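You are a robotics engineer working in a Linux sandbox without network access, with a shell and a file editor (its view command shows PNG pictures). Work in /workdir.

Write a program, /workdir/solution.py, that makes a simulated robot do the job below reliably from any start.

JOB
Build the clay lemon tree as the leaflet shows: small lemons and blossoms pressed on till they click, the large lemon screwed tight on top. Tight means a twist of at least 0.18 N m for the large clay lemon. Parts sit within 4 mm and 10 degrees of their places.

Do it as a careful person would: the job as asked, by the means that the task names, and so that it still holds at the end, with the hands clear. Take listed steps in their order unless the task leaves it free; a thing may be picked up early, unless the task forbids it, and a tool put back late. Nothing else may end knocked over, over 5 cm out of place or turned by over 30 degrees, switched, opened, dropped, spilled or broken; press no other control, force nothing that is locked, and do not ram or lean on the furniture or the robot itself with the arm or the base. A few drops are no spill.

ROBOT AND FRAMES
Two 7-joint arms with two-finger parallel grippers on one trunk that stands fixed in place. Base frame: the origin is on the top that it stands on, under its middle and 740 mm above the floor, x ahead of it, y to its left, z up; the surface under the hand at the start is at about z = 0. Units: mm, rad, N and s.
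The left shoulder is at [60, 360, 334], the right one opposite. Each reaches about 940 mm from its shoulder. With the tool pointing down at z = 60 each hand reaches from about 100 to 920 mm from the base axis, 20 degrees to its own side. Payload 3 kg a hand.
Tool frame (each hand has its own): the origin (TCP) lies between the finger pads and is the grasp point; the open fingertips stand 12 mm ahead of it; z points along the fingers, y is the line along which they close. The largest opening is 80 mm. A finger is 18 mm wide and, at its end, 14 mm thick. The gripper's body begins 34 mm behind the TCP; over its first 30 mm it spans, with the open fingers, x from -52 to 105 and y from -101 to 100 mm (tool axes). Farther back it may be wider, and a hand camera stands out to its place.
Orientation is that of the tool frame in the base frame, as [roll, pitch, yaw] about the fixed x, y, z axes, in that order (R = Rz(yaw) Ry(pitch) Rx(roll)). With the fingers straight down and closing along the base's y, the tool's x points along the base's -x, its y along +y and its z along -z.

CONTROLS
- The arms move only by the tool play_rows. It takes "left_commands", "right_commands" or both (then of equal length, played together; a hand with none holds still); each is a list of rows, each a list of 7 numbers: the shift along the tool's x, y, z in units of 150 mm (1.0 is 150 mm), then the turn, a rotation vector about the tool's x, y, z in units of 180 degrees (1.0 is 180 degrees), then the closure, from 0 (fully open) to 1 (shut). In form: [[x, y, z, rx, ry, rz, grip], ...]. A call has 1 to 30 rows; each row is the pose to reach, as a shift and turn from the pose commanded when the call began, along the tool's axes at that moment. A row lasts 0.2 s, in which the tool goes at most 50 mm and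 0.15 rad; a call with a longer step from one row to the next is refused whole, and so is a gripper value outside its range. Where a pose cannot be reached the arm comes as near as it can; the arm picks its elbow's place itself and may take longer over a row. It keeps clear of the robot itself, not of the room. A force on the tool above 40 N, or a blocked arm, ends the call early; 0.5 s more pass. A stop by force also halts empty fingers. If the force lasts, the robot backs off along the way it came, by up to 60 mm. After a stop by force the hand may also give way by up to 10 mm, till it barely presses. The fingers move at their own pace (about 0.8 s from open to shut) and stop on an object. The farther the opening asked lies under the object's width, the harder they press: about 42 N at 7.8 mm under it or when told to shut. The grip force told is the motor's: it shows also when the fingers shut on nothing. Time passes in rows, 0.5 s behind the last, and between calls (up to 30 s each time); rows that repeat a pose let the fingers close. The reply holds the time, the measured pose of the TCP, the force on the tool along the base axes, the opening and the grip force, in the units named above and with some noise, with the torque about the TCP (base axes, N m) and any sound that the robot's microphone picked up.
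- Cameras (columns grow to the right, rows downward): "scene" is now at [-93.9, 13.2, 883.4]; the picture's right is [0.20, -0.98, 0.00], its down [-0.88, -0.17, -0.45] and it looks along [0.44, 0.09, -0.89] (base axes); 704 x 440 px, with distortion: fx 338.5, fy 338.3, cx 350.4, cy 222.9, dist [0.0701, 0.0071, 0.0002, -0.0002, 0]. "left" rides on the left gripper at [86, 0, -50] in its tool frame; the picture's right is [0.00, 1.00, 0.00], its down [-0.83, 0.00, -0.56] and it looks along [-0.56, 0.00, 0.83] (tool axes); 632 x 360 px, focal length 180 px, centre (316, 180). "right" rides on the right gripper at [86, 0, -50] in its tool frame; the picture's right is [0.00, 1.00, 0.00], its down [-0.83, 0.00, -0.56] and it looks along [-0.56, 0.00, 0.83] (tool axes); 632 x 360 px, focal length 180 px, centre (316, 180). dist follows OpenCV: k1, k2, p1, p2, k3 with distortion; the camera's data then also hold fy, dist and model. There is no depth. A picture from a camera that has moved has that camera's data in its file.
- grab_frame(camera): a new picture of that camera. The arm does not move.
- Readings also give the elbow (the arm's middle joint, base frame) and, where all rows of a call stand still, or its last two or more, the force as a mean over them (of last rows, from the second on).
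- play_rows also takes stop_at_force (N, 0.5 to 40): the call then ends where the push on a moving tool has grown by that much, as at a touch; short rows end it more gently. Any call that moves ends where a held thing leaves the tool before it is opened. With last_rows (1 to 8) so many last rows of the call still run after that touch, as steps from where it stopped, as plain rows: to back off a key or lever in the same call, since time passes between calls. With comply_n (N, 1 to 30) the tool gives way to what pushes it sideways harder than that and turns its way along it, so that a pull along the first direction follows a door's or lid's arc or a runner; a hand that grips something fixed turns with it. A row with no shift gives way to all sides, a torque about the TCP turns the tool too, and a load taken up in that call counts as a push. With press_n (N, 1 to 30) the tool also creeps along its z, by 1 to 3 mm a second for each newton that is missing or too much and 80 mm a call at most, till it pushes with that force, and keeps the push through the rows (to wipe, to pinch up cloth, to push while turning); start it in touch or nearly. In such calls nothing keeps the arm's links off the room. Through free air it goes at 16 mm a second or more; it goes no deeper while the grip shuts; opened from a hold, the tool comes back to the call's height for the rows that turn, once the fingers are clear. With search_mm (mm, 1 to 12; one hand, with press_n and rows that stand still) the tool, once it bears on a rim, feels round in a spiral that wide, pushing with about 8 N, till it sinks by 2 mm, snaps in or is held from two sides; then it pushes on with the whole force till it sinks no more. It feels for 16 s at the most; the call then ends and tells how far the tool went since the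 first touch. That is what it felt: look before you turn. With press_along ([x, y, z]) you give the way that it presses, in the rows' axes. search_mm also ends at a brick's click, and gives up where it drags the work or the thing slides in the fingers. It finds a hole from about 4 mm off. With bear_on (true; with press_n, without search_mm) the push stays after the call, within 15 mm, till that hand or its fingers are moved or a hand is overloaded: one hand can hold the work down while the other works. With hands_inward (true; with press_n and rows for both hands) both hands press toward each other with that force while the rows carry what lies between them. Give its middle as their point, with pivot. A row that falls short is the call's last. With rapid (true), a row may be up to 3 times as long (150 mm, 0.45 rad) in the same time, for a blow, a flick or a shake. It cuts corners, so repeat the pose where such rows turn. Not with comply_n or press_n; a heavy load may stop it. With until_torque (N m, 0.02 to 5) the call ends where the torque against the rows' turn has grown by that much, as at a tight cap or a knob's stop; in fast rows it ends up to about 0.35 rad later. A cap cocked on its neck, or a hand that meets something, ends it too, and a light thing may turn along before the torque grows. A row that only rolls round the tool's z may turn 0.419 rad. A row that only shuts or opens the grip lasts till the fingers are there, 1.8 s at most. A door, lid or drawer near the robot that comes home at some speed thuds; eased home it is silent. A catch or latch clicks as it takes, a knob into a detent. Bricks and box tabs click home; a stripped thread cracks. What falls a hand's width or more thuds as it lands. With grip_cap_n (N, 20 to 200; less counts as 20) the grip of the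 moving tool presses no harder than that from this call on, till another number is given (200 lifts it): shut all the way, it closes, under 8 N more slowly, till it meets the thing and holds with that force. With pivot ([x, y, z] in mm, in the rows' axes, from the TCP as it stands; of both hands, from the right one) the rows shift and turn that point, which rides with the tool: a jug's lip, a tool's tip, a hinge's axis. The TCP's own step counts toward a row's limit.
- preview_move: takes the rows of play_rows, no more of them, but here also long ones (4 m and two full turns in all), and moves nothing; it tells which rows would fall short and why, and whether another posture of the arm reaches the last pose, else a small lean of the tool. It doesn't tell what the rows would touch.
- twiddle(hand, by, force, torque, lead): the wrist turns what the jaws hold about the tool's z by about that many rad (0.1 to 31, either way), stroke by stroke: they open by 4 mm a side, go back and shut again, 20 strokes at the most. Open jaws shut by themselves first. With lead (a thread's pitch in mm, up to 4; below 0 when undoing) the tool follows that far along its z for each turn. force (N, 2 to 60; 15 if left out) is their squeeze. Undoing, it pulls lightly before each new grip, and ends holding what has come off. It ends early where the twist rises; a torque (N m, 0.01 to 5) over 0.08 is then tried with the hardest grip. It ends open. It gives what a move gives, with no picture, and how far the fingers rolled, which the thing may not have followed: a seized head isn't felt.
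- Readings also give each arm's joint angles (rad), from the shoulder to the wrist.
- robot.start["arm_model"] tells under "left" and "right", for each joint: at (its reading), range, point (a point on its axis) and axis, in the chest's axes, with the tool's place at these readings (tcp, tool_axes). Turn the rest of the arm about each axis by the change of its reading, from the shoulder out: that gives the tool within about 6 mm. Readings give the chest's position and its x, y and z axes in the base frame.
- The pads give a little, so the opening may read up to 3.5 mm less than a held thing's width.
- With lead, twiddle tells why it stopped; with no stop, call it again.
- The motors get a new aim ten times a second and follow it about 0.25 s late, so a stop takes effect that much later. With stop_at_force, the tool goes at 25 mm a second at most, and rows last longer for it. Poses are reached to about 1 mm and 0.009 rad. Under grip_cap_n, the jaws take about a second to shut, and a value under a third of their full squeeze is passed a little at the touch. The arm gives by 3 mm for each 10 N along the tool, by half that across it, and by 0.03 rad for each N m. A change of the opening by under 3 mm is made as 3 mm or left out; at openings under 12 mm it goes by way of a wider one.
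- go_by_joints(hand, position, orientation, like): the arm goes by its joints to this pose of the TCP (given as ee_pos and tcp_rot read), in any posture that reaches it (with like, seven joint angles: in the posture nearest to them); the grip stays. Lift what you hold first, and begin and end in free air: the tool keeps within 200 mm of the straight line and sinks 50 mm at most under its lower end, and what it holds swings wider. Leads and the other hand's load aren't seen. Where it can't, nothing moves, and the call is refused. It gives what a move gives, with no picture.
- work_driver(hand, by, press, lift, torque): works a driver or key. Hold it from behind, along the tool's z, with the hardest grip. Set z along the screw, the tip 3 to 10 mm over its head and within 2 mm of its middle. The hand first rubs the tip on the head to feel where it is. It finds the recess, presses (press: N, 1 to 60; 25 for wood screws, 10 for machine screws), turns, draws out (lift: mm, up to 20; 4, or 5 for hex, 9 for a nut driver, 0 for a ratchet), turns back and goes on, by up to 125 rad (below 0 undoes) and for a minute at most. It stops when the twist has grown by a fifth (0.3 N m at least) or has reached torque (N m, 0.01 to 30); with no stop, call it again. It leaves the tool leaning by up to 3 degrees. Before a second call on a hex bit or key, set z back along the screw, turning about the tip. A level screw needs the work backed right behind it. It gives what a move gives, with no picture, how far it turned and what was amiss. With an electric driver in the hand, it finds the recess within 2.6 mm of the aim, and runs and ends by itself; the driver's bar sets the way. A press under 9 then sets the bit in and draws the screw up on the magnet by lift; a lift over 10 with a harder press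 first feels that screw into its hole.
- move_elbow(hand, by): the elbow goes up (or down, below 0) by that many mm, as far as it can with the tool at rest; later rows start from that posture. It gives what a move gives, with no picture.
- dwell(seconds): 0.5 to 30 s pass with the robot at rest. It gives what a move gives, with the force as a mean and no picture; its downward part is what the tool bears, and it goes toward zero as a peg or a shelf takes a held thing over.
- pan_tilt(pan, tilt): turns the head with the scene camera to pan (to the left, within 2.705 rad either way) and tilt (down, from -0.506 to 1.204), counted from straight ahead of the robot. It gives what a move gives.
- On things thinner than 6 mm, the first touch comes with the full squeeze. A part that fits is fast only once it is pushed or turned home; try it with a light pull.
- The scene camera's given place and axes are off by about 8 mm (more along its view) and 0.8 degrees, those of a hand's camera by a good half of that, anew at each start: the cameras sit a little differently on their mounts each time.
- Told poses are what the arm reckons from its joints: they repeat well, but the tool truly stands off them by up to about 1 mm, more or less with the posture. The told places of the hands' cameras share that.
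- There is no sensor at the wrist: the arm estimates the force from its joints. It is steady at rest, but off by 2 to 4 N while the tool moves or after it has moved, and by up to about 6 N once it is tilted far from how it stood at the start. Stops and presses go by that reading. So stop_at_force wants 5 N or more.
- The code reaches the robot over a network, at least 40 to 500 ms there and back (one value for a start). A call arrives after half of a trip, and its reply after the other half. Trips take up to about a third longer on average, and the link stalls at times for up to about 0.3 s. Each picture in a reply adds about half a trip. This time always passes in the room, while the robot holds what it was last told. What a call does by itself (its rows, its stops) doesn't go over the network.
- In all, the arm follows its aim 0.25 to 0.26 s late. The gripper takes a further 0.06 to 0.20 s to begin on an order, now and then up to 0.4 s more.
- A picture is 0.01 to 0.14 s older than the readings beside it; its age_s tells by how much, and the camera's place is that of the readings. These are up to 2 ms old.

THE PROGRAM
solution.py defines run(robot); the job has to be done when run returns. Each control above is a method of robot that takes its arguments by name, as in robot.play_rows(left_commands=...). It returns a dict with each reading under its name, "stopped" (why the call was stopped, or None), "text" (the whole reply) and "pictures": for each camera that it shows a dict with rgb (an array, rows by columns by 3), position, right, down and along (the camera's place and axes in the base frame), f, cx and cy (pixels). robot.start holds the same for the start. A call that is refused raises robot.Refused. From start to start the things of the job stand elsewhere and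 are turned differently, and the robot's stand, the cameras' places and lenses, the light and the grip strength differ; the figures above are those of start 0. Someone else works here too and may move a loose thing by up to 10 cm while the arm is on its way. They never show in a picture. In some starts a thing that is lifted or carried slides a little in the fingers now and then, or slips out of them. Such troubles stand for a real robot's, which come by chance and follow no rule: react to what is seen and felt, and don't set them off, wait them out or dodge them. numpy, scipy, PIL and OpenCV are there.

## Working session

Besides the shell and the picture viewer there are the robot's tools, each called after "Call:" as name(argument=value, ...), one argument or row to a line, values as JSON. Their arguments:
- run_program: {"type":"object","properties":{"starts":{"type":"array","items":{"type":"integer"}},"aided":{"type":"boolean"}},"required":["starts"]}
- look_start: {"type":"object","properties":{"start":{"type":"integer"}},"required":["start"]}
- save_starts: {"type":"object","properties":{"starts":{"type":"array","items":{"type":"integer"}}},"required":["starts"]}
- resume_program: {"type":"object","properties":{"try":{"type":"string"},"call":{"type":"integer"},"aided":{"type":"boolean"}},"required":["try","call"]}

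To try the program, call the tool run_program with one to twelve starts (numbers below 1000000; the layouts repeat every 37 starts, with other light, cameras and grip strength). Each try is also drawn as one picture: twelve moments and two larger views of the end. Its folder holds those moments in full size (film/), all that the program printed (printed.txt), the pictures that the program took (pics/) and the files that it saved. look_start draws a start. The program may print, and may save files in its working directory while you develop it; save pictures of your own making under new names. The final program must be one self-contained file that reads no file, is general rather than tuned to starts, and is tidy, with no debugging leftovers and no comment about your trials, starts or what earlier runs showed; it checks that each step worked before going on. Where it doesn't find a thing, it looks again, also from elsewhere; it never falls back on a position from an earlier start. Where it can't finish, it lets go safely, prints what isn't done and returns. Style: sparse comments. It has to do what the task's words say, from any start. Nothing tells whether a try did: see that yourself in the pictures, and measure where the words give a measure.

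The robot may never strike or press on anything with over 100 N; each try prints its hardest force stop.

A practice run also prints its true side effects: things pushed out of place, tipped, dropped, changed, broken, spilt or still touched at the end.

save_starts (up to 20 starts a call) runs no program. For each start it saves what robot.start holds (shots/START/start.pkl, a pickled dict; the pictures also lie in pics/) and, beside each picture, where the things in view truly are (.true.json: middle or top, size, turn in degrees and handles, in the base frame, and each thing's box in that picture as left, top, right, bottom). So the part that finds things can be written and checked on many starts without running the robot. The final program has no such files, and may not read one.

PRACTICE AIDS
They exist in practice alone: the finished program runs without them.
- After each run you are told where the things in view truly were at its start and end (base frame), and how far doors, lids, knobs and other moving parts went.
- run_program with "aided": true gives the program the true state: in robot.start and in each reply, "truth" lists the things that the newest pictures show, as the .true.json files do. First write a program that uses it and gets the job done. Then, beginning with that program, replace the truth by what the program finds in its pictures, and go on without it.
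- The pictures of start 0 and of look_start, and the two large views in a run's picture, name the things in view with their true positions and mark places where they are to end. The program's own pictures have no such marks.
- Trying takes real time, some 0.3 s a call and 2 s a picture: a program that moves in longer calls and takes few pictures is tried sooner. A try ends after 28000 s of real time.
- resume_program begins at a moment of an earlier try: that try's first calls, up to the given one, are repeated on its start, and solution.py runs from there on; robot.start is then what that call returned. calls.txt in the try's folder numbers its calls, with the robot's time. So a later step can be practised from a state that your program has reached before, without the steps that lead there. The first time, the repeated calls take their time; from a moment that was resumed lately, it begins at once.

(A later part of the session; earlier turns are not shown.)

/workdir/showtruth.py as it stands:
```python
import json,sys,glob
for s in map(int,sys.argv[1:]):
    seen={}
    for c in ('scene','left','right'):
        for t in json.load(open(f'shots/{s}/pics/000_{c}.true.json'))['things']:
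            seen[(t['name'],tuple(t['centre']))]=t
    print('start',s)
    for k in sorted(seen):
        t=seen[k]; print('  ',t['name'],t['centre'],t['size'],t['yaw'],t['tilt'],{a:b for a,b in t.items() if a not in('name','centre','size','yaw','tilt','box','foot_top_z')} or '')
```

```bash
cd /workdir && cat src/i_find.py src/j_rig.py
```

```text
# ---------------------------------------------------------------- finding things

CELL = 3.0
GRID = np.stack(np.meshgrid(np.arange(-180, 690, CELL), np.arange(-690, 690, CELL), [0.0], indexing='ij'), -1)[:, :, 0]


def white_balance(views):
    """Gains that make the tiles of the table grey."""
    spots = GRID[75:215:3, 90:370:3]
    rgb = np.vstack([sample(cv2.blur(v.smooth, (3, 3)), v.project(spots))[v.sees(spots)] for v in views]) + 1
    tints = np.log(rgb / rgb[:, 1:2])
    mode = np.array([np.percentile(tints[:, 0], 35), 0, np.percentile(tints[:, 2], 65)])
    for width in np.linspace(0.08, 0.03, 12):
        mode = np.average(tints, 0, np.exp(-0.5 * (norm(tints - mode) / width) ** 2) + 1e-12)
    return np.exp(-mode)


def disc(radius):
    return cv2.getStructuringElement(cv2.MORPH_ELLIPSE, (2 * radius + 1,) * 2)


def mosaic(views, colour, z, inset=False):
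    """What most views that see them show at the cells of the plane z: the colour, or the mm to its nearest edge."""
    points, layers = GRID + Z * z, []
    for view in views:
        pixels = view.project(points)
        if inset:
            if (colour, inset) not in view.maps:
                mask = cv2.morphologyEx(np.uint8(colour_map(view, colour) > 0.4), cv2.MORPH_CLOSE, disc(1))
                view.maps[colour, inset] = cv2.distanceTransform(np.uint8(ndimage.binary_fill_holes(mask)), cv2.DIST_L2, 5)
            layer = sample(view.maps[colour, inset], pixels) * view.depth(points) / view.f
        else:
            layer = sample(colour_map(view, colour), pixels)
        layers.append(np.where(view.sees(points, pixels), layer, np.inf))
    layers = np.sort(layers, 0)
    count = np.isfinite(layers).sum(0)
    rank = np.clip(count * 0.3, 0, len(views) - 1).astype(int)
    return np.float32(np.where(count >= min(2, len(views)), np.take_along_axis(layers, rank[None], 0)[0], 0))


def find_corner(views):
    """The near edge and the left edge of the tiled top."""
    tiles = mosaic(views, 'steel', 0.0) - 0.5
    x, y = GRID[:, 0, 0], GRID[0, :, 1]
    across = tiles[x < 100][:, (np.abs(y) > 90) & (np.abs(y) < 240)].mean(1)
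    along = tiles[(x > 250) & (x < 550)][:, y > 330].mean(0)
    return np.array([x[np.cumsum(across).argmin()], y[y > 330][np.cumsum(along).argmax()], 0.0])


def best_match(views, shape, heights, yaws, allowed=True):
    """The level pose at which the shape, seen from above, best matches the mosaics of these colours."""
    half = int(norm(shape.half[:2]) / CELL) + 3
    layers = {colour: mosaic(views, colour, z) * allowed for colour, z in heights.items()}
    best = -np.inf, None
    for yaw in yaws:
        canvas = np.full((2 * half + 1,) * 2, -1, np.int16)
        for index, (_, points) in enumerate(shape.pieces):
            cv2.fillConvexPoly(canvas, cv2.convexHull(np.int32((spun(points, yaw)[:, 1::-1] / CELL + half) * 8)), index, shift=3)
        colours = np.array([colour for colour, _ in shape.pieces] + [''])[canvas]
        score = 0
        for colour, layer in layers.items():
            wanted = np.uint8(colours == colour)
            score = score + cv2.filter2D(np.float32(layer), -1, 1.5 * wanted - 0.5 * cv2.dilate(wanted, disc(3)), borderType=cv2.BORDER_CONSTANT)
        if score.max() > best[0]:
            best = score.max(), Pose(GRID[np.unravel_index(score.argmax(), score.shape)], turn(Z * yaw))
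    return best[1]


def find_pot(views, others=()):
    pose = best_match(views, POT, {'blue': POT_TOP}, deg(np.arange(0, 90, 5)), GRID[..., 0] > 100)
    return fit(Part(POT, pose), views, (8, 8, 0.5), 0.002, 0.2, (6, 4, 2, 1.5), others)


def find_boards(views, room):
    found = []
    for shape, side in zip(BOARDS, (1, -1)):
        allowed = (side * (GRID[..., 1] - room.corner[1] + 600) > 0) & (room.wall_distance(GRID + Z * BOARD_TOP) > 0)
        pose = best_match(views, shape, {'wood': BOARD_TOP}, deg(np.arange(-32, 33, 2)), allowed)
        found.append(fit(Part(shape, pose), views, (6, 6, 0.2), 0.001, 0.05, (6, 4, 3)))
    return found


def rest_pose(shape, spot, tilt, bearing):
    """The part with its waist over the spot and its lowest point at the spot's height."""
    R = turn(Z * bearing) @ turn(Y * deg(tilt))
    return Pose(spot - R[:, 2] * shape.waist * (X + Y) - Z * (shape.points @ R[2]).min(), R)


def nearby(part, others):
    return [other for other in others if norm(other.centre - part.centre) < 40 + part.shape.half.max() + other.shape.half.max()]


def identify(shape, spot, views, others=(), guesses=()):
    """The best fit among the ways in which the shape may rest on that spot."""
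    guesses = list(guesses)
    for tilt in shape.tilts:
        if tilt % 180:
            bearings = np.arange(4 if tilt == 90 else 8) * np.pi / 4
        else:
            bearings = deg([0, 24, 48] if shape is BLOSSOM else [0])
        guesses += [rest_pose(shape, spot, tilt, bearing) for bearing in bearings]
    views = sorted((v for v in views if v.sees(spot + Z * 15)), key=lambda v: norm(v.pose.p - spot))[:7]
    others = nearby(Part(shape, guesses[0]), others)
    rough = sorted((fit(Part(shape, pose), views[:4], (6, 6, 2), 0.25, 0.5, (7, 4), others) for pose in guesses), key=lambda p: -p.score)
    return max((fit(part, views, (4, 4, 1.5), 0.2, 0.5, (3, 2, 1.5), others) for part in rough[:4]), key=lambda p: p.score)


SIGNS = [('yellow', (16, 24, 31), 7.0, (LEMON, BIG_LEMON)), ('brown', (10, 20), 4.0, (LONG_TRUNK, SHORT_TRUNK)),
         ('bright', (12, 20, 29), 4.5, (BLOSSOM,)), ('green', (8, 16), 2.5, (BLOSSOM,))]


def overlap(a, b):
    return ball_gaps(a.balls[None, :, :3], a.balls[:, 3], b.balls)[0] < -7


def find_parts(views, room, wanted, known=()):
    """The known parts and the further ones that the views show, as many of each shape as are wanted."""
    found = list(known)

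    def lacking(shape):
        return wanted[shape] - sum(part.shape is shape for part in found)

    x, y = GRID[..., 0], np.abs(GRID[..., 1]) - 360
    free = (room.distance(GRID + Z * 20) > 6) & (np.hypot(x - 60, y) > 72) & ((x > 92) | (np.abs(y) > 95))
    free &= (np.hypot(x - 10, y + 360) > 55) & (x > room.corner[0] + 12)
    for shape in (BIG_BRANCH, SMALL_BRANCH):
        if lacking(shape):
            pose = best_match(views, shape, {'green': 10, 'yellow': 18}, deg(np.arange(0, 90, 5)), free)
            branch = fit(Part(shape, pose.moved(Z * room.floor(pose.p))), views, (6, 6, 5), 0.1, 0.2, (7, 5, 3, 2, 1.5))
            if branch.score > 0.25:
                found.append(branch)
    taken = np.vstack([part.balls for part in found] + [balls(Z * 1e3, 0)])
    candidates = []
    for colour, heights, least, shapes in SIGNS:
        shapes = [shape for shape in shapes if lacking(shape)]
        if not shapes:
            continue
        strength = cv2.GaussianBlur(np.max([mosaic(views, colour, z, True) for z in heights], 0), (0, 0), 0.7)
        peaks = free & (strength > least) & (strength < 4 * least) & (strength == cv2.dilate(strength, disc(4)))
        spots = [GRID[peaks][i] for i in np.argsort(-strength[peaks])]
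        spots = [spot for spot in spots if (norm(taken[:, :2] - spot[:2]) - taken[:, 3]).min() > 5]
        for spot in spots[:sum(map(lacking, shapes)) + 6]:
            candidates += [identify(shape, spot + Z * room.floor(spot), views) for shape in shapes]
    for part in sorted(candidates, key=lambda p: -p.score):
        if lacking(part.shape) and part.score > 0.28 and not any(overlap(part, p) for p in found):
            found.append(part)
    return found

# ---------------------------------------------------------------- keeping track of the table

SURVEY = [((480, 270), 420, 0, 0), ((300, 250), 350, 0, 25), ((330, 100), 410, 60, 0),
          ((350, 200), 390, -80, 10), ((200, 130), 400, -170, 5), ((180, 160), 380, -25, 50)]


class Rig:
    def __init__(self, robot):
        self.robot, self.state = robot, dict(robot.start)
        self.room = Room()
        self.loose, self.tree = [], []
        self.arms = [Arm(self, 'left'), Arm(self, 'right')]
        self.random = np.random.default_rng(1)

    def call(self, name, **arguments):
        reply = getattr(self.robot, name)(**arguments)
        self.state.update(reply)
        return reply

    def obstacles(self, but=None):
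        return np.vstack([self.room.edges()] + [part.balls for part in self.loose + self.tree if part is not but])

    def overview(self):
        """Parks both arms and finds the room and the pot roughly, with the head's camera."""
        for arm in self.arms:
            arm.set_gap(OPEN)
            arm.line(Pose((400, arm.side * max(200, abs(arm.pose.p[1])), max(420, arm.pose.p[2])), DOWN))
        for arm in self.arms:
            arm.park()
        self.call('pan_tilt', pan=0.0, tilt=1.15)
        view = View(self.robot.grab_frame(camera='scene')['pictures']['scene'])
        view.adjust(Pose(), white_balance([view]))
        self.room.corner = find_corner([view]) + (-20, 10, 0)
        self.room.pot = find_pot([view])

    def sweep(self, arm, vary):
        """Pictures of the arm's half of the table; with vary, from other places."""
        views = []
        arm.set_gap(OPEN)
        for (x, y), distance, yaw, lean in SURVEY:
            dx, dy, further, around = vary * self.random.uniform((-90, -90, -110, -40), (60, 150, 0, 40))
            target = np.array([x + dx, arm.side * (y + dy), 0])
            for rise in (0, 50, 100):
                tool = arm.aim(target, distance + further + rise, arm.side * deg(yaw + around), deg(lean))
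                if arm.hand_gaps(tool.p[None], tool.R[None], OPEN, self.obstacles())[0] > 30:
                    with contextlib.suppress(Trouble):
                        arm.travel(tool)
                        views.append(arm.look())
                    break
        return views

    def calibrated_sweep(self, arm):
        views = []
        for attempt in range(4):
            views += self.sweep(arm, attempt > 0)
            with contextlib.suppress(Trouble):
                arm.correction, doubt = calibrate(views)
                if doubt < 1.3:
                    arm.balance = white_balance(views)
                    for view in views:
                        view.adjust(arm.correction, arm.balance)
                    return views
        raise Trouble(f'the {arm.name} camera could not be calibrated')

    def measure(self):
        views = [view for arm in self.arms[::-1] for view in self.calibrated_sweep(arm)]
        self.room.corner = find_corner(views)
        self.survey(views)

    def survey(self, views=None):
        """Finds the pot, the boards and the parts that are not on the tree yet."""
        found = []
        for attempt in range(4):
            views = views or [view for arm in sorted(self.arms, key=lambda a: a.parked) for view in self.sweep(arm, attempt > 0)]
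            if not attempt:
                self.locate_pot(views)
                self.room.boards = [board for board in find_boards(views, self.room) if board.score > 0.15]
            for view, part in itertools.product(views, self.tree):
                for _, points in part.shape.pieces:
                    view.screen(part.pose @ points)
            found = find_parts(views, self.room, self.wanted(), found)
            self.loose, views = found, None
            if len(found) == sum(self.wanted().values()):
                break

    def wanted(self):
        return {shape: count - sum(part.shape is shape for part in self.tree) for shape, count in KIT.items()}

    def locate_pot(self, views):
        pot = fit(self.room.pot, views, (3, 3, 0.5), 0.002, 0.05, (4, 2, 1.5), self.tree)
        pot = max(pot, find_pot(views, self.tree), key=lambda p: p.score + 0.1 * (p is pot))
        if pot.score < 0.25:
            raise Trouble('the pot was not found')
        self.move_pot(pot)

    def move_pot(self, pot):
        old = self.room.pot.pose
        pot.pose = pot.pose @ Pose(R=turn(Z * np.round((old.yaw - pot.pose.yaw) / QUARTERS[1]) * QUARTERS[1]))
        for part in self.tree:
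            part.pose = pot.pose @ old.inv() @ part.pose
        self.room.pot = pot

    def close_views(self, target, count=2):
        views = []
        for _ in range(count + 3):
            option = plan_view(self.arms, target, self.obstacles(), views)
            if option is NOTHING or len(views) == count:
                break
            with contextlib.suppress(Trouble):
                option.arm.approach(option)
                views.append(option.arm.look())
        return views

    def inspect(self, part):
        """Measures a loose part and its neighbours from close by."""
        for arm in self.arms:
            if arm.gap < 70:
                arm.set_gap(OPEN)
        views = self.close_views(part.centre)
        others = [other for other in self.loose + self.tree if other is not part]
        if part.shape.pegs:
            seen = fit(part, views, 3, 0.1, 0.1, (5, 3, 2, 1.5), nearby(part, others))
        else:
            spot = part.centre * (X + Y) + Z * (part.pose @ part.shape.points)[:, 2].min()
            seen = identify(part.shape, spot, views, others, [part.pose])
        if seen.score < 0.3:
            raise Trouble(f'the {part.shape.name} is not where it was')
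        part.pose, part.score = seen.pose, seen.score
        for other in self.loose:
            if other is not part and norm(other.centre - part.centre) < 70:
                seen = fit(other, views, 2, 0.1, 0.2, (3, 2), [part])
                other.pose = seen.pose if seen.score > 0.4 else other.pose

    def free_spots(self, part):
        """Open, flat places away from the tree, the nearest first."""
        spots = GRID[::5, ::5].reshape(-1, 3)
        spots = spots[(spots[:, 0] > 150) & (spots[:, 0] < 480) & (np.abs(spots[:, 1]) < 420)]
        spots = spots + Z * self.room.floor(spots)[:, None]
        size = part.shape.half[0]
        ring = lathe([(size + 14, 0)], sides=12)
        flat = np.all(self.room.floor(spots[:, None] + ring) == spots[:, 2:], 1)
        room = np.minimum(ball_gaps(spots[:, None] + Z * 15, np.zeros(1), self.obstacles(part)), self.room.wall_distance(spots + Z * 60) - 40) - size
        from_rod = norm((spots - self.room.pot.pose.p)[:, :2])
        from_arms = np.min([norm((spots - arm.shoulder)[:, :2]) for arm in self.arms], 0)
        cost = np.maximum(50 - room, 0) / 8 + np.maximum(240 - from_rod, 0) / 15 + np.maximum(280 - from_arms, 0) / 30
        cost = np.where(flat & (room > 8), cost + norm(spots - part.centre) / 400 + self.random.uniform(0, 0.5, len(spots)), np.inf)
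        chosen = []
        while len(chosen) < 4 and np.isfinite(cost.min()):
            chosen.append((spots[cost.argmin()], cost.min()))
            cost[norm(spots - chosen[-1][0]) < 90] = np.inf
        return chosen
```

```bash
cd /workdir && cat src/k_build.py dev/trace.py dev/lib.py dev/mk.sh; ls dev runs
```

```text
# ---------------------------------------------------------------- building the tree

STEPS = [LONG_TRUNK, BIG_BRANCH] + [LEMON] * 4 + [BLOSSOM] * 4 + [LONG_TRUNK, SMALL_BRANCH] + [LEMON] * 4 + [SHORT_TRUNK, BIG_LEMON]
LEAN_TOLL = {LEMON: 2.0, BLOSSOM: 4.0, BIG_BRANCH: 3.0, SMALL_BRANCH: 3.0, BIG_LEMON: 1.5, LONG_TRUNK: 1.0, SHORT_TRUNK: 1.0}
PEG_HEIGHT, THREAD_START, TWIST = 11.0, 189.0, 0.3


class Builder(Rig):
    @property
    def stack(self):
        return [part for part in self.tree if part.shape not in (LEMON, BLOSSOM)]

    @property
    def top(self):
        return POT_TOP + sum(part.shape.height for part in self.stack)

    def goals(self, shape):
        if shape in (LEMON, BLOSSOM):
            branch, colour = self.stack[-1], 'yellow' if shape is LEMON else 'white'
            taken = [part.seat for part in self.tree]
            return [Goal(branch.pose @ Pose(at), -40 * branch.pose.axis, SPINS, peg=i)
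                    for i, (cup, at) in enumerate(branch.shape.pegs) if cup == colour and (branch, i) not in taken]
        heights = [THREAD_START] if shape is BIG_LEMON else sorted({max(self.top, z) for z in (168, 160, 150, 130, 105, 0)})
        return [Goal(self.room.pot.pose @ Pose(Z * z), Z * (z - ROD_TOP - 25), QUARTERS if shape.pegs else SPINS, (z - self.top) / 200)
                for z in heights]

    def resting_goals(self, part, keep_tilt=False):
        """Open places to put the part down, upright if it stands well, or else with its top towards an arm."""
        shape, goals = part.shape, []
        for spot, cost in self.free_spots(part):
            if shape not in (LEMON, BIG_LEMON):
                goals.append(Goal(rest_pose(shape, spot, 0, 0.0), -50 * Z, SPINS, cost))
            towards = min((arm.shoulder - spot for arm in self.arms), key=norm) * (X + Y)
            for tilt in {BLOSSOM: (70, 85, 100), BIG_BRANCH: (), SMALL_BRANCH: ()}.get(shape, (90,)):
                for bearing in SPINS[::3]:
                    extra = 2 + 0.7 * abs(angle(heading(bearing), towards) - 0.8) + abs(tilt - 70) / 30
                    goals.append(Goal(rest_pose(shape, spot, tilt, bearing), -50 * Z, SPINS, cost + extra))
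        return goals

    # taking

    def pick(self, part, option):
        arm = option.arm
        arm.set_gap(option.gap)
        arm.approach(option)
        seen = fit(option.part, [arm.look()], 0.4, 0.02, 0.05, (3, 2, 1.5), nearby(part, [p for p in self.loose if p is not part]))
        shift = seen.centre - option.part.centre
        if seen.score < 0.2 or norm(shift) > 4:
            raise Trouble(f'the {part.shape.name} has been moved')
        tool = option.tool.moved(shift * (X + Y))
        if arm.line(tool, 10, stop_at_force=8) and norm(arm.pose.p - tool.p) > 3:
            arm.failed.append(option.tool)
            arm.line(option.above, 15)
            raise Trouble(f'the fingers met something at the {part.shape.name}')
        arm.set_gap(0, grip_cap_n=35 if part.shape is LEMON else 25)
        if not -4.5 < arm.gap - option.width < 2.5:
            arm.set_gap(option.gap)
            arm.line(option.above, 15)
            raise Trouble(f'the {part.shape.name} is not between the fingers')
        pose = arm.pose.inv() @ seen.pose
        arm.held, arm.width = Part(part.shape, pose.moved(-Y * (pose @ (Z * part.shape.waist))[1])), arm.gap
        self.loose.remove(part)
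        if arm.line(option.above, 15, stop_at_force=25):
            raise Trouble(f'the {part.shape.name} did not come up')
        return arm

    def check_hold(self, arm, view):
        """Measures how the part sits in the fingers now."""
        if arm.gap < arm.width - 6:
            raise Trouble(f'the {arm.held.shape.name} has slipped out')
        tool = arm.pose
        expected = replace(arm.held, pose=tool @ arm.held.pose)
        seen = fit(expected, [view], 2.0, 0.15, 0.1, (6, 4, 2.5, 1.5))
        if seen.score > 0.3:
            ray = unit(seen.centre - view.pose.p)
            bias = np.clip((seen.centre - expected.centre) @ ray, -1.0, 1.0)
            arm.held.pose = tool.inv() @ seen.pose.moved(-ray * bias)

    def release(self, arm, way):
        part = replace(arm.held, pose=arm.pose @ arm.held.pose)
        arm.set_gap(arm.width + 9)
        arm.held = None
        arm.line(arm.pose.moved(-way), 16)
        return part

    def put_down(self, arm):
        held = arm.held
        option = best_option(arm, placings(held, self.resting_goals(held_part(arm)), arm.width + 9), self.obstacles(), arm.load)
        if option is NOTHING:
            raise Trouble(f'no place to put the {held.shape.name} down')
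        arm.approach(option)
        self.check_hold(arm, arm.look())
        tool = option.tool
        lowest = ((tool @ held.pose) @ held.shape.points)[:, 2].min() - self.room.floor(option.part.centre)
        arm.line(tool.moved(-Z * (lowest + 0.5)), 5, stop_at_force=6)
        self.loose.append(self.release(arm, option.way))
        return self.loose[-1]

    def shift(self, part):
        """Puts the part down where, and so that, it is easier to take."""
        option = plan_transfer(self.arms, part, self.resting_goals(part), self.obstacles(part), 0.0, ALL_LEANS)
        if option is NOTHING:
            raise Trouble(f'the {part.shape.name} cannot be reached')
        return self.put_down(self.pick(part, option))

    def fetch(self, shape):
        """Takes a part of that shape in a grasp that can bring it to the tree."""
        parts = sorted((p for p in self.loose if p.shape is shape), key=lambda p: p.tilt + (p.score < 0.35) + self.random.uniform(0, 0.3))
        if not parts:
            raise Trouble(f'no {shape.name} was found')
        part = parts[0]
        for _ in range(4):
            self.inspect(part)
            option = plan_transfer(self.arms, part, self.goals(shape), self.obstacles(part), LEAN_TOLL[shape])
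            if option is not NOTHING:
                return self.pick(part, option)
            part = self.shift(part)
        raise Trouble(f'no grasp brings the {shape.name} to the tree')

    def clear_around_pot(self):
        """Moves parts away that the tree would grow over."""
        pot = self.room.pot.pose
        crown = np.vstack([place_balls(pot, balls(lathe([(radius, z)], sides=16), 18)) for radius, z in ((75, 100), (70, 130), (46, 180))])
        for part in list(self.loose):
            if norm((part.centre - pot.p)[:2]) < 240 and part.shape is not BIG_BRANCH:
                around = np.vstack([self.obstacles(part), crown])
                if all(best_option(arm, grasps(part, lean), around, limit=7) is NOTHING for lean in ALL_LEANS for arm in self.arms):
                    self.inspect(part)
                    self.shift(part)

    # mounting

    def check_tree(self, view, held=()):
        """Measures the pot and the top branch again; a branch can tip a little on the rod."""
        pot = fit(self.room.pot, [view], (0.15, 0.15, 0.05), 0.001, 0.003, (3, 2, 1.5), self.tree + list(held))
        branches = [part for part in self.stack if part.shape.pegs]
        if not branches:
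            if pot.score < 0.2:
                raise Trouble('the pot has been moved')
            return self.move_pot(pot)
        branch = branches[-1]
        seen = fit(branch, [view], (0.5, 0.5, 0.3), 0.06, 0.04, (6, 4, 2, 1.5), [p for p in self.tree if p is not branch] + list(held))
        if seen.score < 0.2:
            raise Trouble('the tree has been moved')
        for part in self.tree:
            if part.seat[0] is branch:
                part.pose = seen.pose @ branch.pose.inv() @ part.pose
        branch.pose = seen.pose

    def line_up(self, arm):
        """Brings the held part over a goal, and tells the goal and the tool pose there after a last look."""
        shape = arm.held.shape
        for _ in range(3):
            option = best_option(arm, placings(arm.held, self.goals(shape), arm.width + 9), self.obstacles(), arm.load)
            if option is NOTHING:
                break
            index = [(g.peg, g.way[2] * (g.peg is None)) for g in self.goals(shape)].index((option.goal.peg, option.way[2] * (option.goal.peg is None)))
            arm.approach(option)
            view = arm.look()
            self.check_hold(arm, view)
            self.check_tree(view, [held_part(arm)])
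            goal = self.goals(shape)[index]
            pose = goal.pose @ option.goal.pose.inv() @ option.part.pose
            if not shape.pegs:
                now = held_part(arm).pose.R
                pose = Pose(goal.pose.p, swing(now[:, 2], goal.pose.axis) @ now)
            tool = pose @ arm.held.pose.inv()
            if norm(tool.p - option.tool.p) < 7 and norm(turn_of(tool.R @ option.tool.R.T)) < 0.15:
                return goal, tool
        raise Trouble(f'the {shape.name} cannot be brought to the tree in this grasp')

    def insert(self, arm, goal, tool, depth, enough):
        """Lowers the held part over a peg or the rod; tells whether it went on, and what was heard."""
        up = goal.pose.axis
        arm.heard = ''

        def short():
            return (arm.pose.p - tool.p) @ up

        if not arm.line(tool.moved(up * (depth + 5)), 12, 1.0, stop_at_force=10):
            arm.line(tool, 4, stop_at_force=6)
            if short() > enough:
                arm.push(-up, 9, 2, search_mm=4)
            if short() <= enough:
                return True
        arm.line(tool.moved(-goal.way), 16)
        return False

    def press_on(self, arm):
        for _ in range(4):
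            goal, tool = self.line_up(arm)
            if not self.insert(arm, goal, tool, PEG_HEIGHT, 6.5):
                continue
            for force in (12, 17, 22, 27, 30):
                if 'snap' not in arm.heard:
                    arm.push(-goal.pose.axis, force, 8)
            if 'snap' in arm.heard:
                seated = Pose(goal.pose.p, swing(held_part(arm).pose.axis, goal.pose.axis) @ held_part(arm).pose.R)
                self.tree.append(Part(arm.held.shape, seated, seat=(self.stack[-1], goal.peg)))
                return self.release(arm, goal.way)
            arm.line(tool.moved(-goal.way), 16)
        raise Trouble(f'the {arm.held.shape.name} did not click')

    def slide_on(self, arm):
        shape = arm.held.shape
        for _ in range(4):
            goal, tool = self.line_up(arm)
            if self.insert(arm, goal, tool, ROD_TOP - goal.pose.p[2], 4.0):
                pose = held_part(arm).pose
                height = THREAD_START if shape is BIG_LEMON else self.top
                self.tree.append(Part(shape, Pose(self.room.pot.pose.p + Z * height, swing(pose.axis, Z) @ pose.R)))
                return self.release(arm, goal.way)
        raise Trouble(f'the {shape.name} did not go on the rod')

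    def confirm(self, arm):
        """Sees that the newest part of the tree is in its place."""
        part = self.tree[-1]
        views = [arm.look()]
        for attempt in range(2):
            self.check_tree(views[-1])
            seen = fit(part, views, 1.5, 0.08, 0.1, (4, 2.5, 1.5), self.tree[:-1])
            if seen.score > 0.25 and norm(seen.centre - part.centre) < 3.5:
                return
            views += self.close_views(part.centre) if not attempt else []
        print('UNCONFIRMED', part.shape.name)

    def tighten(self):
        lemon = self.tree[-1]
        for _ in range(3):
            candidates = [Option(0.0, Pose(lemon.pose.p + Z * 30, tool_axes(spin)), -50 * Z, BIG_LEMON.width + 14) for spin in SPINS]
            option = min((best_option(arm, candidates, self.obstacles(lemon)) for arm in self.arms), key=lambda o: o.cost)
            if option is NOTHING:
                break
            arm = option.arm
            arm.set_gap(option.gap)
            arm.approach(option)
            if not arm.line(option.tool, 10, stop_at_force=8):
                for _ in range(6):
                    reply = arm.call('twiddle', hand=arm.name, by=12.0, force=15, torque=TWIST, lead=0.8)
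                    if reply['stopped']:
                        break
                arm.set_gap(option.gap)
            arm.line(arm.pose.moved(Z * 50), 16)
            if 'torque asked for' in arm.heard:
                lemon.pose.p[2] = self.top - BIG_LEMON.height
                return self.confirm(arm)
        raise Trouble('the large lemon did not get tight')

    # the whole job

    def recover(self):
        """Frees the hands and looks over the table again."""
        for arm in self.arms:
            if arm.held and arm.gap < arm.width - 6:
                arm.held = None
            for _ in range(4):
                if not arm.parked and arm.gaps(arm.q[None], self.obstacles())[0] < 10:
                    arm.line(arm.pose.moved(Z * 25), 16, stop_at_force=15)
            if arm.held:
                self.put_down(arm)
        self.survey()

    def persist(self, action, *arguments):
        for attempt in range(6):
            try:
                if attempt:
                    self.recover()
                return action(*arguments)
            except Trouble as trouble:
                print(f'Trying again: {trouble}')
        raise Trouble('too many tries failed')

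    def add(self, shape, count):
        if len(self.tree) < count:
            arm = self.fetch(shape)
            (self.press_on if shape in (LEMON, BLOSSOM) else self.slide_on)(arm)
            self.confirm(arm)

    def build(self):
        self.overview()
        self.measure()
        for count, shape in enumerate(STEPS, 1):
            if shape is BIG_BRANCH:
                self.persist(self.clear_around_pot)
            self.persist(self.add, shape, count)
        self.persist(self.tighten)


def held_part(arm):
    return replace(arm.held, pose=arm.pose @ arm.held.pose)


def run(robot):
    builder = Builder(robot)
    try:
        builder.build()
        print('The lemon tree is built.')
    except Trouble as trouble:
        print(f'Not finished ({trouble}). Still to do:', ', '.join(shape.name for shape in STEPS[len(builder.tree):]) or 'tightening')
    for arm in builder.arms:
        with contextlib.suppress(Trouble):
            arm.park()

# ==== dev tracing ====
import pickle,time,re,traceback,os
_L=open('log.txt','w'); _T0=time.time(); _V=[]; _S={'depth':0,'call':0}
def _log(*a): _L.write('%4d '%_S['call']+' '*_S['depth']+' '.join(str(x) for x in a)+'\n'); _L.flush()
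def _v(x,n=1): return '('+' '.join(f'{float(k):.{n}f}' for k in np.ravel(x))+')'
def _d(x):
    if isinstance(x,Part): return f'{x.shape.name}{_v(x.pose.p)} t{np.degrees(x.tilt):.0f} h{np.degrees(np.arctan2(*x.pose.axis[1::-1])):.0f} y{np.degrees(x.pose.yaw):.1f} s{x.score:.2f}'
    if isinstance(x,Shape): return x.name
    if isinstance(x,Arm): return x.name
    if isinstance(x,Option): return 'NOTHING' if x is NOTHING else f'opt[{x.arm and x.arm.name} c{x.cost:.1f} {_v(x.tool.p,0)} z{_v(x.tool.axis,2)} x{_v(x.tool.R[:,0],1)} g{x.gap:.0f}'+(f' lean{np.degrees(np.arctan2((x.tool.R.T@x.part.pose.axis)[0],-(x.tool.R.T@x.part.pose.axis)[2])):.0f}' if x.part else '')+']'
    if isinstance(x,(bool,int,str)): return str(x)
    return ''
def _wrap(owner,name,result=False):
    f=getattr(owner,name) if owner else globals()[name]
    def g(*a,**k):
        _log('>',name,*[_d(x) for x in a[1 if owner else 0:] if _d(x)]); _S['depth']+=1; t=time.time()
        try: r=f(*a,**k)
        except Exception as e: _S['depth']-=1; _log('!',name,repr(e)[:300]); raise
        _S['depth']-=1
        if result: _log('<',name,_d(r),f'{time.time()-t:.1f}s')
        return r
    if owner: setattr(owner,name,g)
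    else: globals()[name]=g
for _n in 'add pick put_down shift clear_around_pot press_on slide_on confirm tighten recover line_up'.split(): _wrap(Builder,_n)
_wrap(Builder,'insert',True); _wrap(None,'plan_transfer',True); _wrap(Arm,'approach')
def _call(self,name,**kw):
    r=getattr(self.robot,name)(**kw); self.state.update(r); _S['call']+=1
    h=kw.get('hand') or ('left' if 'left_commands' in kw else 'right')
    extra=[l for l in r['text'].split('\n') if not l.startswith(('left_','right_','chest','head','t:','hardest','stops')) and 'allow a turn' not in l]
    opts={k:v for k,v in kw.items() if 'commands' not in k and k not in('like','orientation','position','hand','press_along')}
    if extra or opts or os.environ.get('ALL'): _log('.',name,h[0],opts or '',_v(r[h+'_ee_pos']),'F',_v(r[h+'_ft_force'],0),'gap',r[h+'_finger_gap'],*extra)
    if extra and any(w in ' '.join(extra) for w in('thud','crack','left the','blocked','above 40')): _NOTE.append(' '.join(extra)[:100])
    return r
_NOTE=[]
Rig.call=_call
_look=Arm.look
def _look2(self):
    v=_look(self); _S['call']+=1; v.n=len(_V); _V.append(1); os.makedirs('v',exist_ok=True)
    cv2.imwrite(f'v/{v.n:03d}.png',v.rgb[...,::-1])
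    pickle.dump(dict(told=(v.told.p,v.told.R),f=v.f,centre=v.centre,fingers=v.fingers,screens=np.float32(v.screens[-1:]),qs=[a.q for a in self.rig.arms],hand=self.name,tool=(self.pose.p,self.pose.R),gap=self.gap,corr=(self.correction.p,self.correction.R),bal=self.balance,
        parts=[(k,p.shape.name,p.pose.p,p.pose.R) for k,ps in(('loose',self.rig.loose),('tree',self.rig.tree),('pot',[self.rig.room.pot]),('board',self.rig.room.boards),('held',[held_part(self)] if self.held else [])) for p in ps],corner=self.rig.room.corner),open(f'v/{v.n:03d}.pkl','wb'))
    _log('look',self.name[0],v.n); return v
Arm.look=_look2
_cf=Arm.can_follow
def _cf2(self,t): _S['call']+=1; return _cf(self,t)
Arm.can_follow=_cf2
_fit=fit
def fit(part,views,*a,**k):
    r=_fit(part,views,*a,**k); who=traceback.extract_stack(limit=2)[0].name
    if who in('pick','check_hold','check_tree','confirm','locate_pot'):
        v=views[-1].pose; _log('fit',who,_d(r),'d',_v(r.centre-part.centre),'ray %.1f'%((r.centre-part.centre)@unit(r.centre-v.p)),'rot',_v(np.degrees(turn_of(r.pose.R@part.pose.R.T))))
    return r
_insp=Rig.inspect
def _insp2(self,p):
    _log('> inspect',_d(p)); _insp(self,p); _log('< inspect',_d(p))
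Rig.inspect=_insp2
_sv=Rig.survey
def _sv2(self,*a):
    _log('> survey'); _sv(self,*a); _log('< survey',_v(self.room.corner),_d(self.room.pot),[_v(a.correction.p) for a in self.arms])
    for p in self.loose+self.room.boards: _log('   ',_d(p))
Rig.survey=_sv2
_run=run
def run(robot):
    try: _run(robot)
    except Exception: _log(traceback.format_exc()); print(traceback.format_exc()[-700:])
    print('real',round(time.time()-_T0),'cpu',round(time.process_time()),'calls',_S['call'],'looks',len(_V),_NOTE[:4])
import pickle,time,glob,sys,os,json
for _f in sorted(glob.glob('/workdir/src/*.py')): exec(compile(open(_f).read(),_f,'exec'))
MOUNT=Pose((86,0,-50),np.array([[0,-0.8269,-0.5624],[1,0,0],[0,-0.5624,0.8269]]))
_st=pickle.load(open('/workdir/shots/0/start.pkl','rb'))
CH={h:Chain(_st['arm_model'][h],Pose(_st['chest position'],np.array(_st['chest axes']).T)) for h in('left','right')}
def bodyballs(h,q):
    sd=1 if h=='left' else -1; p,R,pts,ax=CH[h].forward(q); sh=CH[h].points[0]
    return np.vstack([balls(link_points(pts,ax,sd)[0],LINK_RADII),chain_of_balls(sh*(X+Y)+Z*20,sh,62,45)])
def loadview(f,corr=None,bal=None):
    d=pickle.load(open(f,'rb')); v=View(d['pic']); h=d['hand']
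    v.tool=v.told@MOUNT.inv(); v.gap=d['state'][h+'_finger_gap']; v.d=d
    v.fingers=hand_screens(v.tool,v.gap); v.screens=[ball_corners(b) for k in CH for b in bodyballs(k,d['state'][k+'_joint angles'])]
    v.adjust(corr or Pose(),np.ones(3) if bal is None else bal)
    return v
def overlay(shape,pose,v,S=5,pad=12,others=(),size=None):
    pts,n,col=outline(shape,pose,v,others)[:3]
    allp=v.project(pose@np.vstack([p for _,p in shape.pieces]))
    x0,y0=np.clip(allp.min(0)-pad,0,(600,330)).astype(int); x1,y1=np.clip(allp.max(0)+pad,20,(632,360)).astype(int)
    x1=max(x1,x0+10);y1=max(y1,y0+10)
    if size: S=size/max(x1-x0,y1-y0)
    im=cv2.resize(v.rgb[y0:y1,x0:x1,::-1],None,fx=S,fy=S,interpolation=cv2.INTER_CUBIC)
    if len(pts):
        for u in v.project(pose@pts):
            cv2.circle(im,tuple(((u-(x0,y0)+.5)*S).astype(int).tolist()),1,(255,0,255),-1)
    return im
def sheet(ims,out,cols):
    H=max(i.shape[0] for i in ims);W=max(i.shape[1] for i in ims)
    ims=[cv2.copyMakeBorder(i,0,H-i.shape[0],0,W-i.shape[1],0) for i in ims]
    while len(ims)%cols: ims.append(np.zeros_like(ims[0]))
    cv2.imwrite(out,np.vstack([np.hstack(ims[i:i+cols]) for i in range(0,len(ims),cols)]))
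def truth(n):
    seen={}
    for c in ('scene','left','right'):
        for t in json.load(open(f'/workdir/shots/{n%37}/pics/000_{c}.true.json'))['things']: seen[(t['name'],tuple(t['centre']))]=t
    return list(seen.values())
SURV={int(d.split('start')[1]):d for d in glob.glob('/workdir/runs/009_*')+glob.glob('/workdir/runs/010_*')}
def survey(n):
    c=f'/tmp/cal{n}.pkl'; cal=pickle.load(open(c,'rb')) if os.path.exists(c) else {}
    out=[]
    for h in('left','right'):
        vs=[loadview(f) for f in sorted(glob.glob(f'{SURV[n]}/c_{h}?.pkl'))]
        if h not in cal: k,d=calibrate(vs); cal[h]=(k.p,k.R,d)
        b=white_balance(vs)
        for v in vs: v.adjust(Pose(*cal[h][:2]),b)
        out+=vs
    pickle.dump(cal,open(c,'wb')); return out
SH={s.name:s for s in list(KIT)+[POT]}
def lv(run,n):
    d=pickle.load(open(f'{run}/v/{n:03d}.pkl','rb')); p,R=d['told']
    v=View(dict(rgb=cv2.imread(f'{run}/v/{n:03d}.png')[...,::-1],f=d['f'],cx=d['centre'][0]+.5,cy=d['centre'][1]+.5,position=p,right=R[:,0],down=R[:,1],along=R[:,2]))
    v.fingers=d['fingers']; v.screens=[ball_corners(b) for k,q in zip(CH,d['qs']) for b in bodyballs(k,q)]+list(d['screens'])
    v.adjust(Pose(*d['corr']),d['bal']); v.d=d; v.tool=Pose(*d['tool']); v.parts={}; nb=0
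    for k,name,p,R in d['parts']:
        if k=='board': sh=BOARDS[int(p[1]<0)]
        else: sh=SH[name]
        v.parts.setdefault(k,[]).append(Part(sh,Pose(p,R)))
    return v
cd /workdir; cat src/*.py dev/trace.py $1 > solution.py; python3 -m pyflakes solution.py 2>/dev/null | head; cd /tmp; python3 -c "exec(compile(open('/workdir/solution.py').read(),'solution.py','exec'))"
dev:
base.py
corr0.pkl
e1.py
e2.py
e3.py
e3r.py
e4r.py
e5.py
fake.py
lib.py
mk.sh
mont.py
par.sh
stats.py
t.py
t2.py
t_board.py
t_cal.py
t_dim.py
t_dim2.py
t_dim3.py
t_find.py
t_fing.py
t_kin.py
t_lin.py
t_links.py
t_mos.py
t_pot.py
t_reach.py
t_self.py
t_wall.py
topview.py
trace.py
x_arm.py
x_rig.py

runs:
002_start1
004_start0
005_start0
006_start0
007_start0
008_start0
009_start2
009_start28
009_start34
010_start1
010_start15
010_start27
010_start32
010_start35
010_start7
011_start0
012_start0
013_start0
014_start0
015_start0
016_start25
017_start0
018_start0
019_start0
020_start0
021_start0
022_start0
023_start0
```

```bash
cd /workdir && cat dev/e5.py dev/t2.py dev/fake.py dev/t_find.py; ls runs/022_start0 runs/023_start0; cat runs/023_start0/log.txt | head -50; python3 showtruth.py 0
```

```text
def run(robot):
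    g=Builder(robot); g.overview()
    for i,(p,t) in enumerate([(-0.9,.6),(-1.7,.6),(-2.4,.7),(0.9,.5),(1.9,.6),(0,0.0)]):
        g.call('pan_tilt',pan=p,tilt=t); d=robot.grab_frame(camera='scene')['pictures']['scene']; pickle.dump(d,open(f's{i}.pkl','wb')); cv2.imwrite(f's{i}.png',d['rgb'][...,::-1])
    a=g.arms[0]
    for i,(p,yaw,lean) in enumerate([((330,60,600),60,-35),((400,-80,450),30,-35)]):
        try: a.travel(Pose(p,tool_axes(deg(yaw),deg(-lean))@turn(Z*np.pi)))
        except Trouble as e: print(e); continue
        a.look()
exec(open('/workdir/dev/lib.py').read())
CORR={'left':Pose([-1.831, -3.837, 6.778],turn([0.005635, -0.005859, 0.001742])),'right':Pose([1.905, 5.657, 6.323],turn([-0.003301, -0.000365, -0.006355]))}
BAL={'left':np.array([1,1,1.06]),'right':np.array([0.92,1,1.13])}
c=np.array([437,-50,10.]); vs=[]
for f in glob.glob('runs/00[58]_start0/c_*.pkl')+glob.glob('runs/01[5789]_start0/c_*.pkl'):
    d=pickle.load(open(f,'rb'))
    if 'hand' not in d: continue
    v=loadview(f,CORR[d['hand']],BAL[d['hand']]); v.name=f
    if v.sees(c): vs.append(v)
vs.sort(key=lambda v:norm(v.pose.p-c)); print([(v.name[5:],round(norm(v.pose.p-c))) for v in vs[:5]])
vs=vs[:4]
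p=identify(BLOSSOM,c*(X+Y),vs); print(p.centre,np.degrees(p.tilt),p.score)
sv=[lv('runs/022_start0',n) for n in range(12)]; sv=sorted((v for v in sv if v.sees(c)),key=lambda v:norm(v.pose.p-c))[:8]
q=fit(p,sv[:7],4,.2,.5,(3,2,1.5)); print(q.centre,np.degrees(q.tilt),q.score)
sheet([overlay(BLOSSOM,p.pose,v,size=330,pad=6) for v in vs+sv],'/tmp/m.png',4)
# offline stand-in for the robot: ideal kinematics, no contact. usage: python3 dev/fake.py START
import pickle,sys,os,runpy,numpy as np,copy
from scipy.spatial.transform import Rotation
class Fake:
    class Refused(Exception): pass
    def __init__(s,n,ns):
        s.ns=ns; s.start=pickle.load(open(f'/workdir/shots/{n}/start.pkl','rb')); s.st={k:v for k,v in s.start.items() if k not in('pictures','arm_model')}
        P=ns['Pose']; s.ch={h:ns['Chain'](s.start['arm_model'][h],P(s.start['chest position'],np.array(s.start['chest axes']).T)) for h in('left','right')}
        s.mount={h:s.pose(h).inv()@ns['View'](s.start['pictures'][h]).told for h in s.ch}; s.calls=0
    def pose(s,h): return s.ns['Pose'](s.st[h+'_ee_pos'],Rotation.from_euler('xyz',s.st[h+'_tcp_rot']).as_matrix())
    def put(s,h,T,seed):
        q,ok=s.ch[h].inverse(T.p[None],T.R[None],[seed],20); p,R=s.ch[h].forward(q)[:2]
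        s.st[h+'_joint angles']=q[0].tolist(); s.st[h+'_ee_pos']=p[0].round(1).tolist(); s.st[h+'_tcp_rot']=Rotation.from_matrix(R[0]).as_euler('xyz').tolist()
        if not ok[0]: print('FAKE: short',h,T.p.round())
    def out(s): s.calls+=1; return dict(s.st,stopped=None,text='',pictures={})
    def go_by_joints(s,hand,position,orientation,like):
        s.put(hand,s.ns['Pose'](position,Rotation.from_euler('xyz',orientation).as_matrix()),like); return s.out()
    def play_rows(s,left_commands=None,right_commands=None,**k):
        for h,rows in(('left',left_commands),('right',right_commands)):
            if rows:
                T=s.pose(h)
                for r in rows:
                    s.put(h,T@s.ns['Pose'](np.array(r[:3])*150,s.ns['turn'](np.array(r[3:6])*np.pi)),s.st[h+'_joint angles']); s.st[h+'_finger_gap']=max(80*(1-r[6]),22)
        return s.out()
    def grab_frame(s,camera):
        pic=dict(s.start['pictures'][camera])
        if camera!='scene':
            c=s.pose(camera)@s.mount[camera]; pic.update(position=c.p,right=c.R[:,0],down=c.R[:,1],along=c.R[:,2])
        return {'pictures':{camera:pic}}
    def __getattr__(s,n): return lambda **k:s.out()
if __name__=='__main__':
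    ns={'__name__':'sol'}; exec(compile(open('/workdir/solution.py').read(),'solution.py','exec'),ns)
    os.makedirs('/tmp/fake',exist_ok=True); os.chdir('/tmp/fake'); ns['run'](Fake(int(sys.argv[1]),ns))
exec(open('/workdir/dev/lib.py').read())
NM={LEMON:'small clay lemon',BLOSSOM:'white clay blossom',LONG_TRUNK:'long trunk piece',SHORT_TRUNK:'short trunk piece',BIG_BRANCH:'large leafy branch',SMALL_BRANCH:'small leafy branch',BIG_LEMON:'x'}
def report(parts,tr):
    tr=[t for t in tr if 'pot' not in t['name']]
    for p in parts:
        c=p.pose@(Z*{BIG_BRANCH:10,SMALL_BRANCH:10}.get(p.shape,p.shape.height/2)); m=[t for t in tr if norm(c-t['centre'])<12 and t['name']==NM[p.shape]]
        tl=np.degrees(p.tilt)
        if m:
            tr.remove(m[0]); e=c-m[0]['centre']; dt=tl-m[0]['tilt']
            if 'trunk' in p.shape.name: dt=min(tl,180-tl)-min(m[0]['tilt'],180-m[0]['tilt'])
            if norm(e)>2.2 or abs(dt)>8 or p.score<.4: print('   ',p.shape.name,c.round(),'err',e.round(1),'tilt',round(tl),m[0]['tilt'],round(p.score,2))
        elif p.score<.5 or p.shape not in(LEMON,BIG_LEMON): print('    unlisted',p.shape.name,c.round(),round(tl),round(p.score,2))
    for t in tr: print('    MISSED',t['name'],t['centre'],t['tilt'])
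for n in map(int,sys.argv[1:]):
    t0=time.time(); sv=View(pickle.load(open(SURV[n]+'/scene.pkl','rb'))['pictures']['scene']) if os.path.exists(SURV[n]+'/scene.pkl') else None
    sv.adjust(Pose(),white_balance([sv])); room=Room(); p0=find_pot([sv])
    vs=survey(n); pot=find_pot(vs); room.pot=pot; room.corner=find_corner(vs)
    for v in vs: v.screen(pot.pose@POT.pieces[0][1]*1); v.screen(pot.pose@brick((-50,-50,0),(50,50,55)))
    bs=find_boards(vs,room); room.boards=bs
    tp=[t for t in truth(n) if 'pot' in t['name']][0]
    print(n,room.corner.round(),'scene pot',(p0.pose.p-pot.pose.p).round(),round(p0.score,2),'pot',(pot.pose.p-tp['centre'])[:2].round(1),round((np.degrees(pot.pose.yaw)-tp['yaw']+45)%90-45,1),round(pot.score,2),'boards',[(*b.pose.p[:2].round(1).tolist(),round(float(np.degrees(b.pose.yaw)),1),round(b.score,2)) for b in bs],round(time.time()-t0,1))
    t0=time.time(); cands=parts=find_parts(vs,room,KIT); print('  ',len(parts),'found',len(cands),'cands',round(time.time()-t0,1),'s; best rejected',[(c.shape.name,round(c.score,2)) for c in sorted(cands,key=lambda c:-c.score) if not any(overlap(c,p) for p in parts)][:2])
    report(parts,truth(n))
runs/022_start0:
calls.txt
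film
film.png
log.txt
pics
printed.txt
solution.py
v

runs/023_start0:
calls.txt
film
film.png
log.txt
pics
printed.txt
s0.pkl
s0.png
s1.pkl
s1.png
s2.pkl
s2.png
s3.pkl
s3.png
s4.pkl
s4.png
s5.pkl
s5.png
solution.py
v
   7 . pan_tilt r {'pan': 0.0, 'tilt': 1.15} (332.9 -359.8 657.7) F (-0 -1 0) gap 79.9
   8 . pan_tilt r {'pan': -0.9, 'tilt': 0.6} (332.8 -359.8 657.8) F (-0 -1 0) gap 79.9
   9 . pan_tilt r {'pan': -1.7, 'tilt': 0.6} (332.9 -359.8 657.8) F (-0 -1 0) gap 79.9
  10 . pan_tilt r {'pan': -2.4, 'tilt': 0.7} (332.8 -359.8 657.8) F (-0 -1 0) gap 79.9
  11 . pan_tilt r {'pan': 0.9, 'tilt': 0.5} (332.8 -359.8 657.8) F (-0 -1 0) gap 79.9
  12 . pan_tilt r {'pan': 1.9, 'tilt': 0.6} (332.9 -359.8 657.8) F (-0 -1 0) gap 79.9
  13 . pan_tilt r {'pan': 0, 'tilt': 0.0} (332.8 -359.8 657.7) F (-0 -1 0) gap 79.9
  16 look l 0
  19 look l 1
start 0
   large leafy branch [368.0, 303.0, 19.0] [174.0, 174.0, 20.0] -90.0 0 
   long trunk piece [240.0, 380.0, 27.0] [22.0, 22.0, 36.0] -177.0 0 
   long trunk piece [242.0, 459.0, 18.0] [22.0, 22.0, 36.0] 31.0 0 
   majolica pot [284.0, 52.0, 100.0] [110.0, 110.0, 200.0] -4.0 0 
   short trunk piece [216.0, 274.0, 18.0] [22.0, 22.0, 18.0] -90.0 0 
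   small clay lemon [194.0, -51.0, 15.0] [32.0, 32.0, 44.0] 115.0 98 
   small clay lemon [265.0, -311.0, 25.0] [32.0, 32.0, 44.0] -11.0 84 
   small clay lemon [270.0, -236.0, 31.0] [32.0, 32.0, 44.0] -90.0 0 
   small clay lemon [343.0, -212.0, 25.0] [32.0, 32.0, 44.0] -145.0 84 
   small clay lemon [354.0, -109.0, 25.0] [32.0, 32.0, 44.0] -120.0 84 
   small clay lemon [363.0, -268.0, 25.0] [32.0, 32.0, 44.0] -103.0 84 
   small leafy branch [476.0, -289.0, 19.0] [109.0, 109.0, 20.0] 84.0 9 
   white clay blossom [212.0, -294.0, 20.0] [29.0, 29.0, 21.0] -90.0 0 
   white clay blossom [212.0, -236.0, 20.0] [29.0, 29.0, 21.0] -90.0 0 
   white clay blossom [220.0, -129.0, 20.0] [29.0, 29.0, 21.0] 83.0 0 
   white clay blossom [437.0, -50.0, 10.0] [29.0, 29.0, 21.0] -34.0 69 
```

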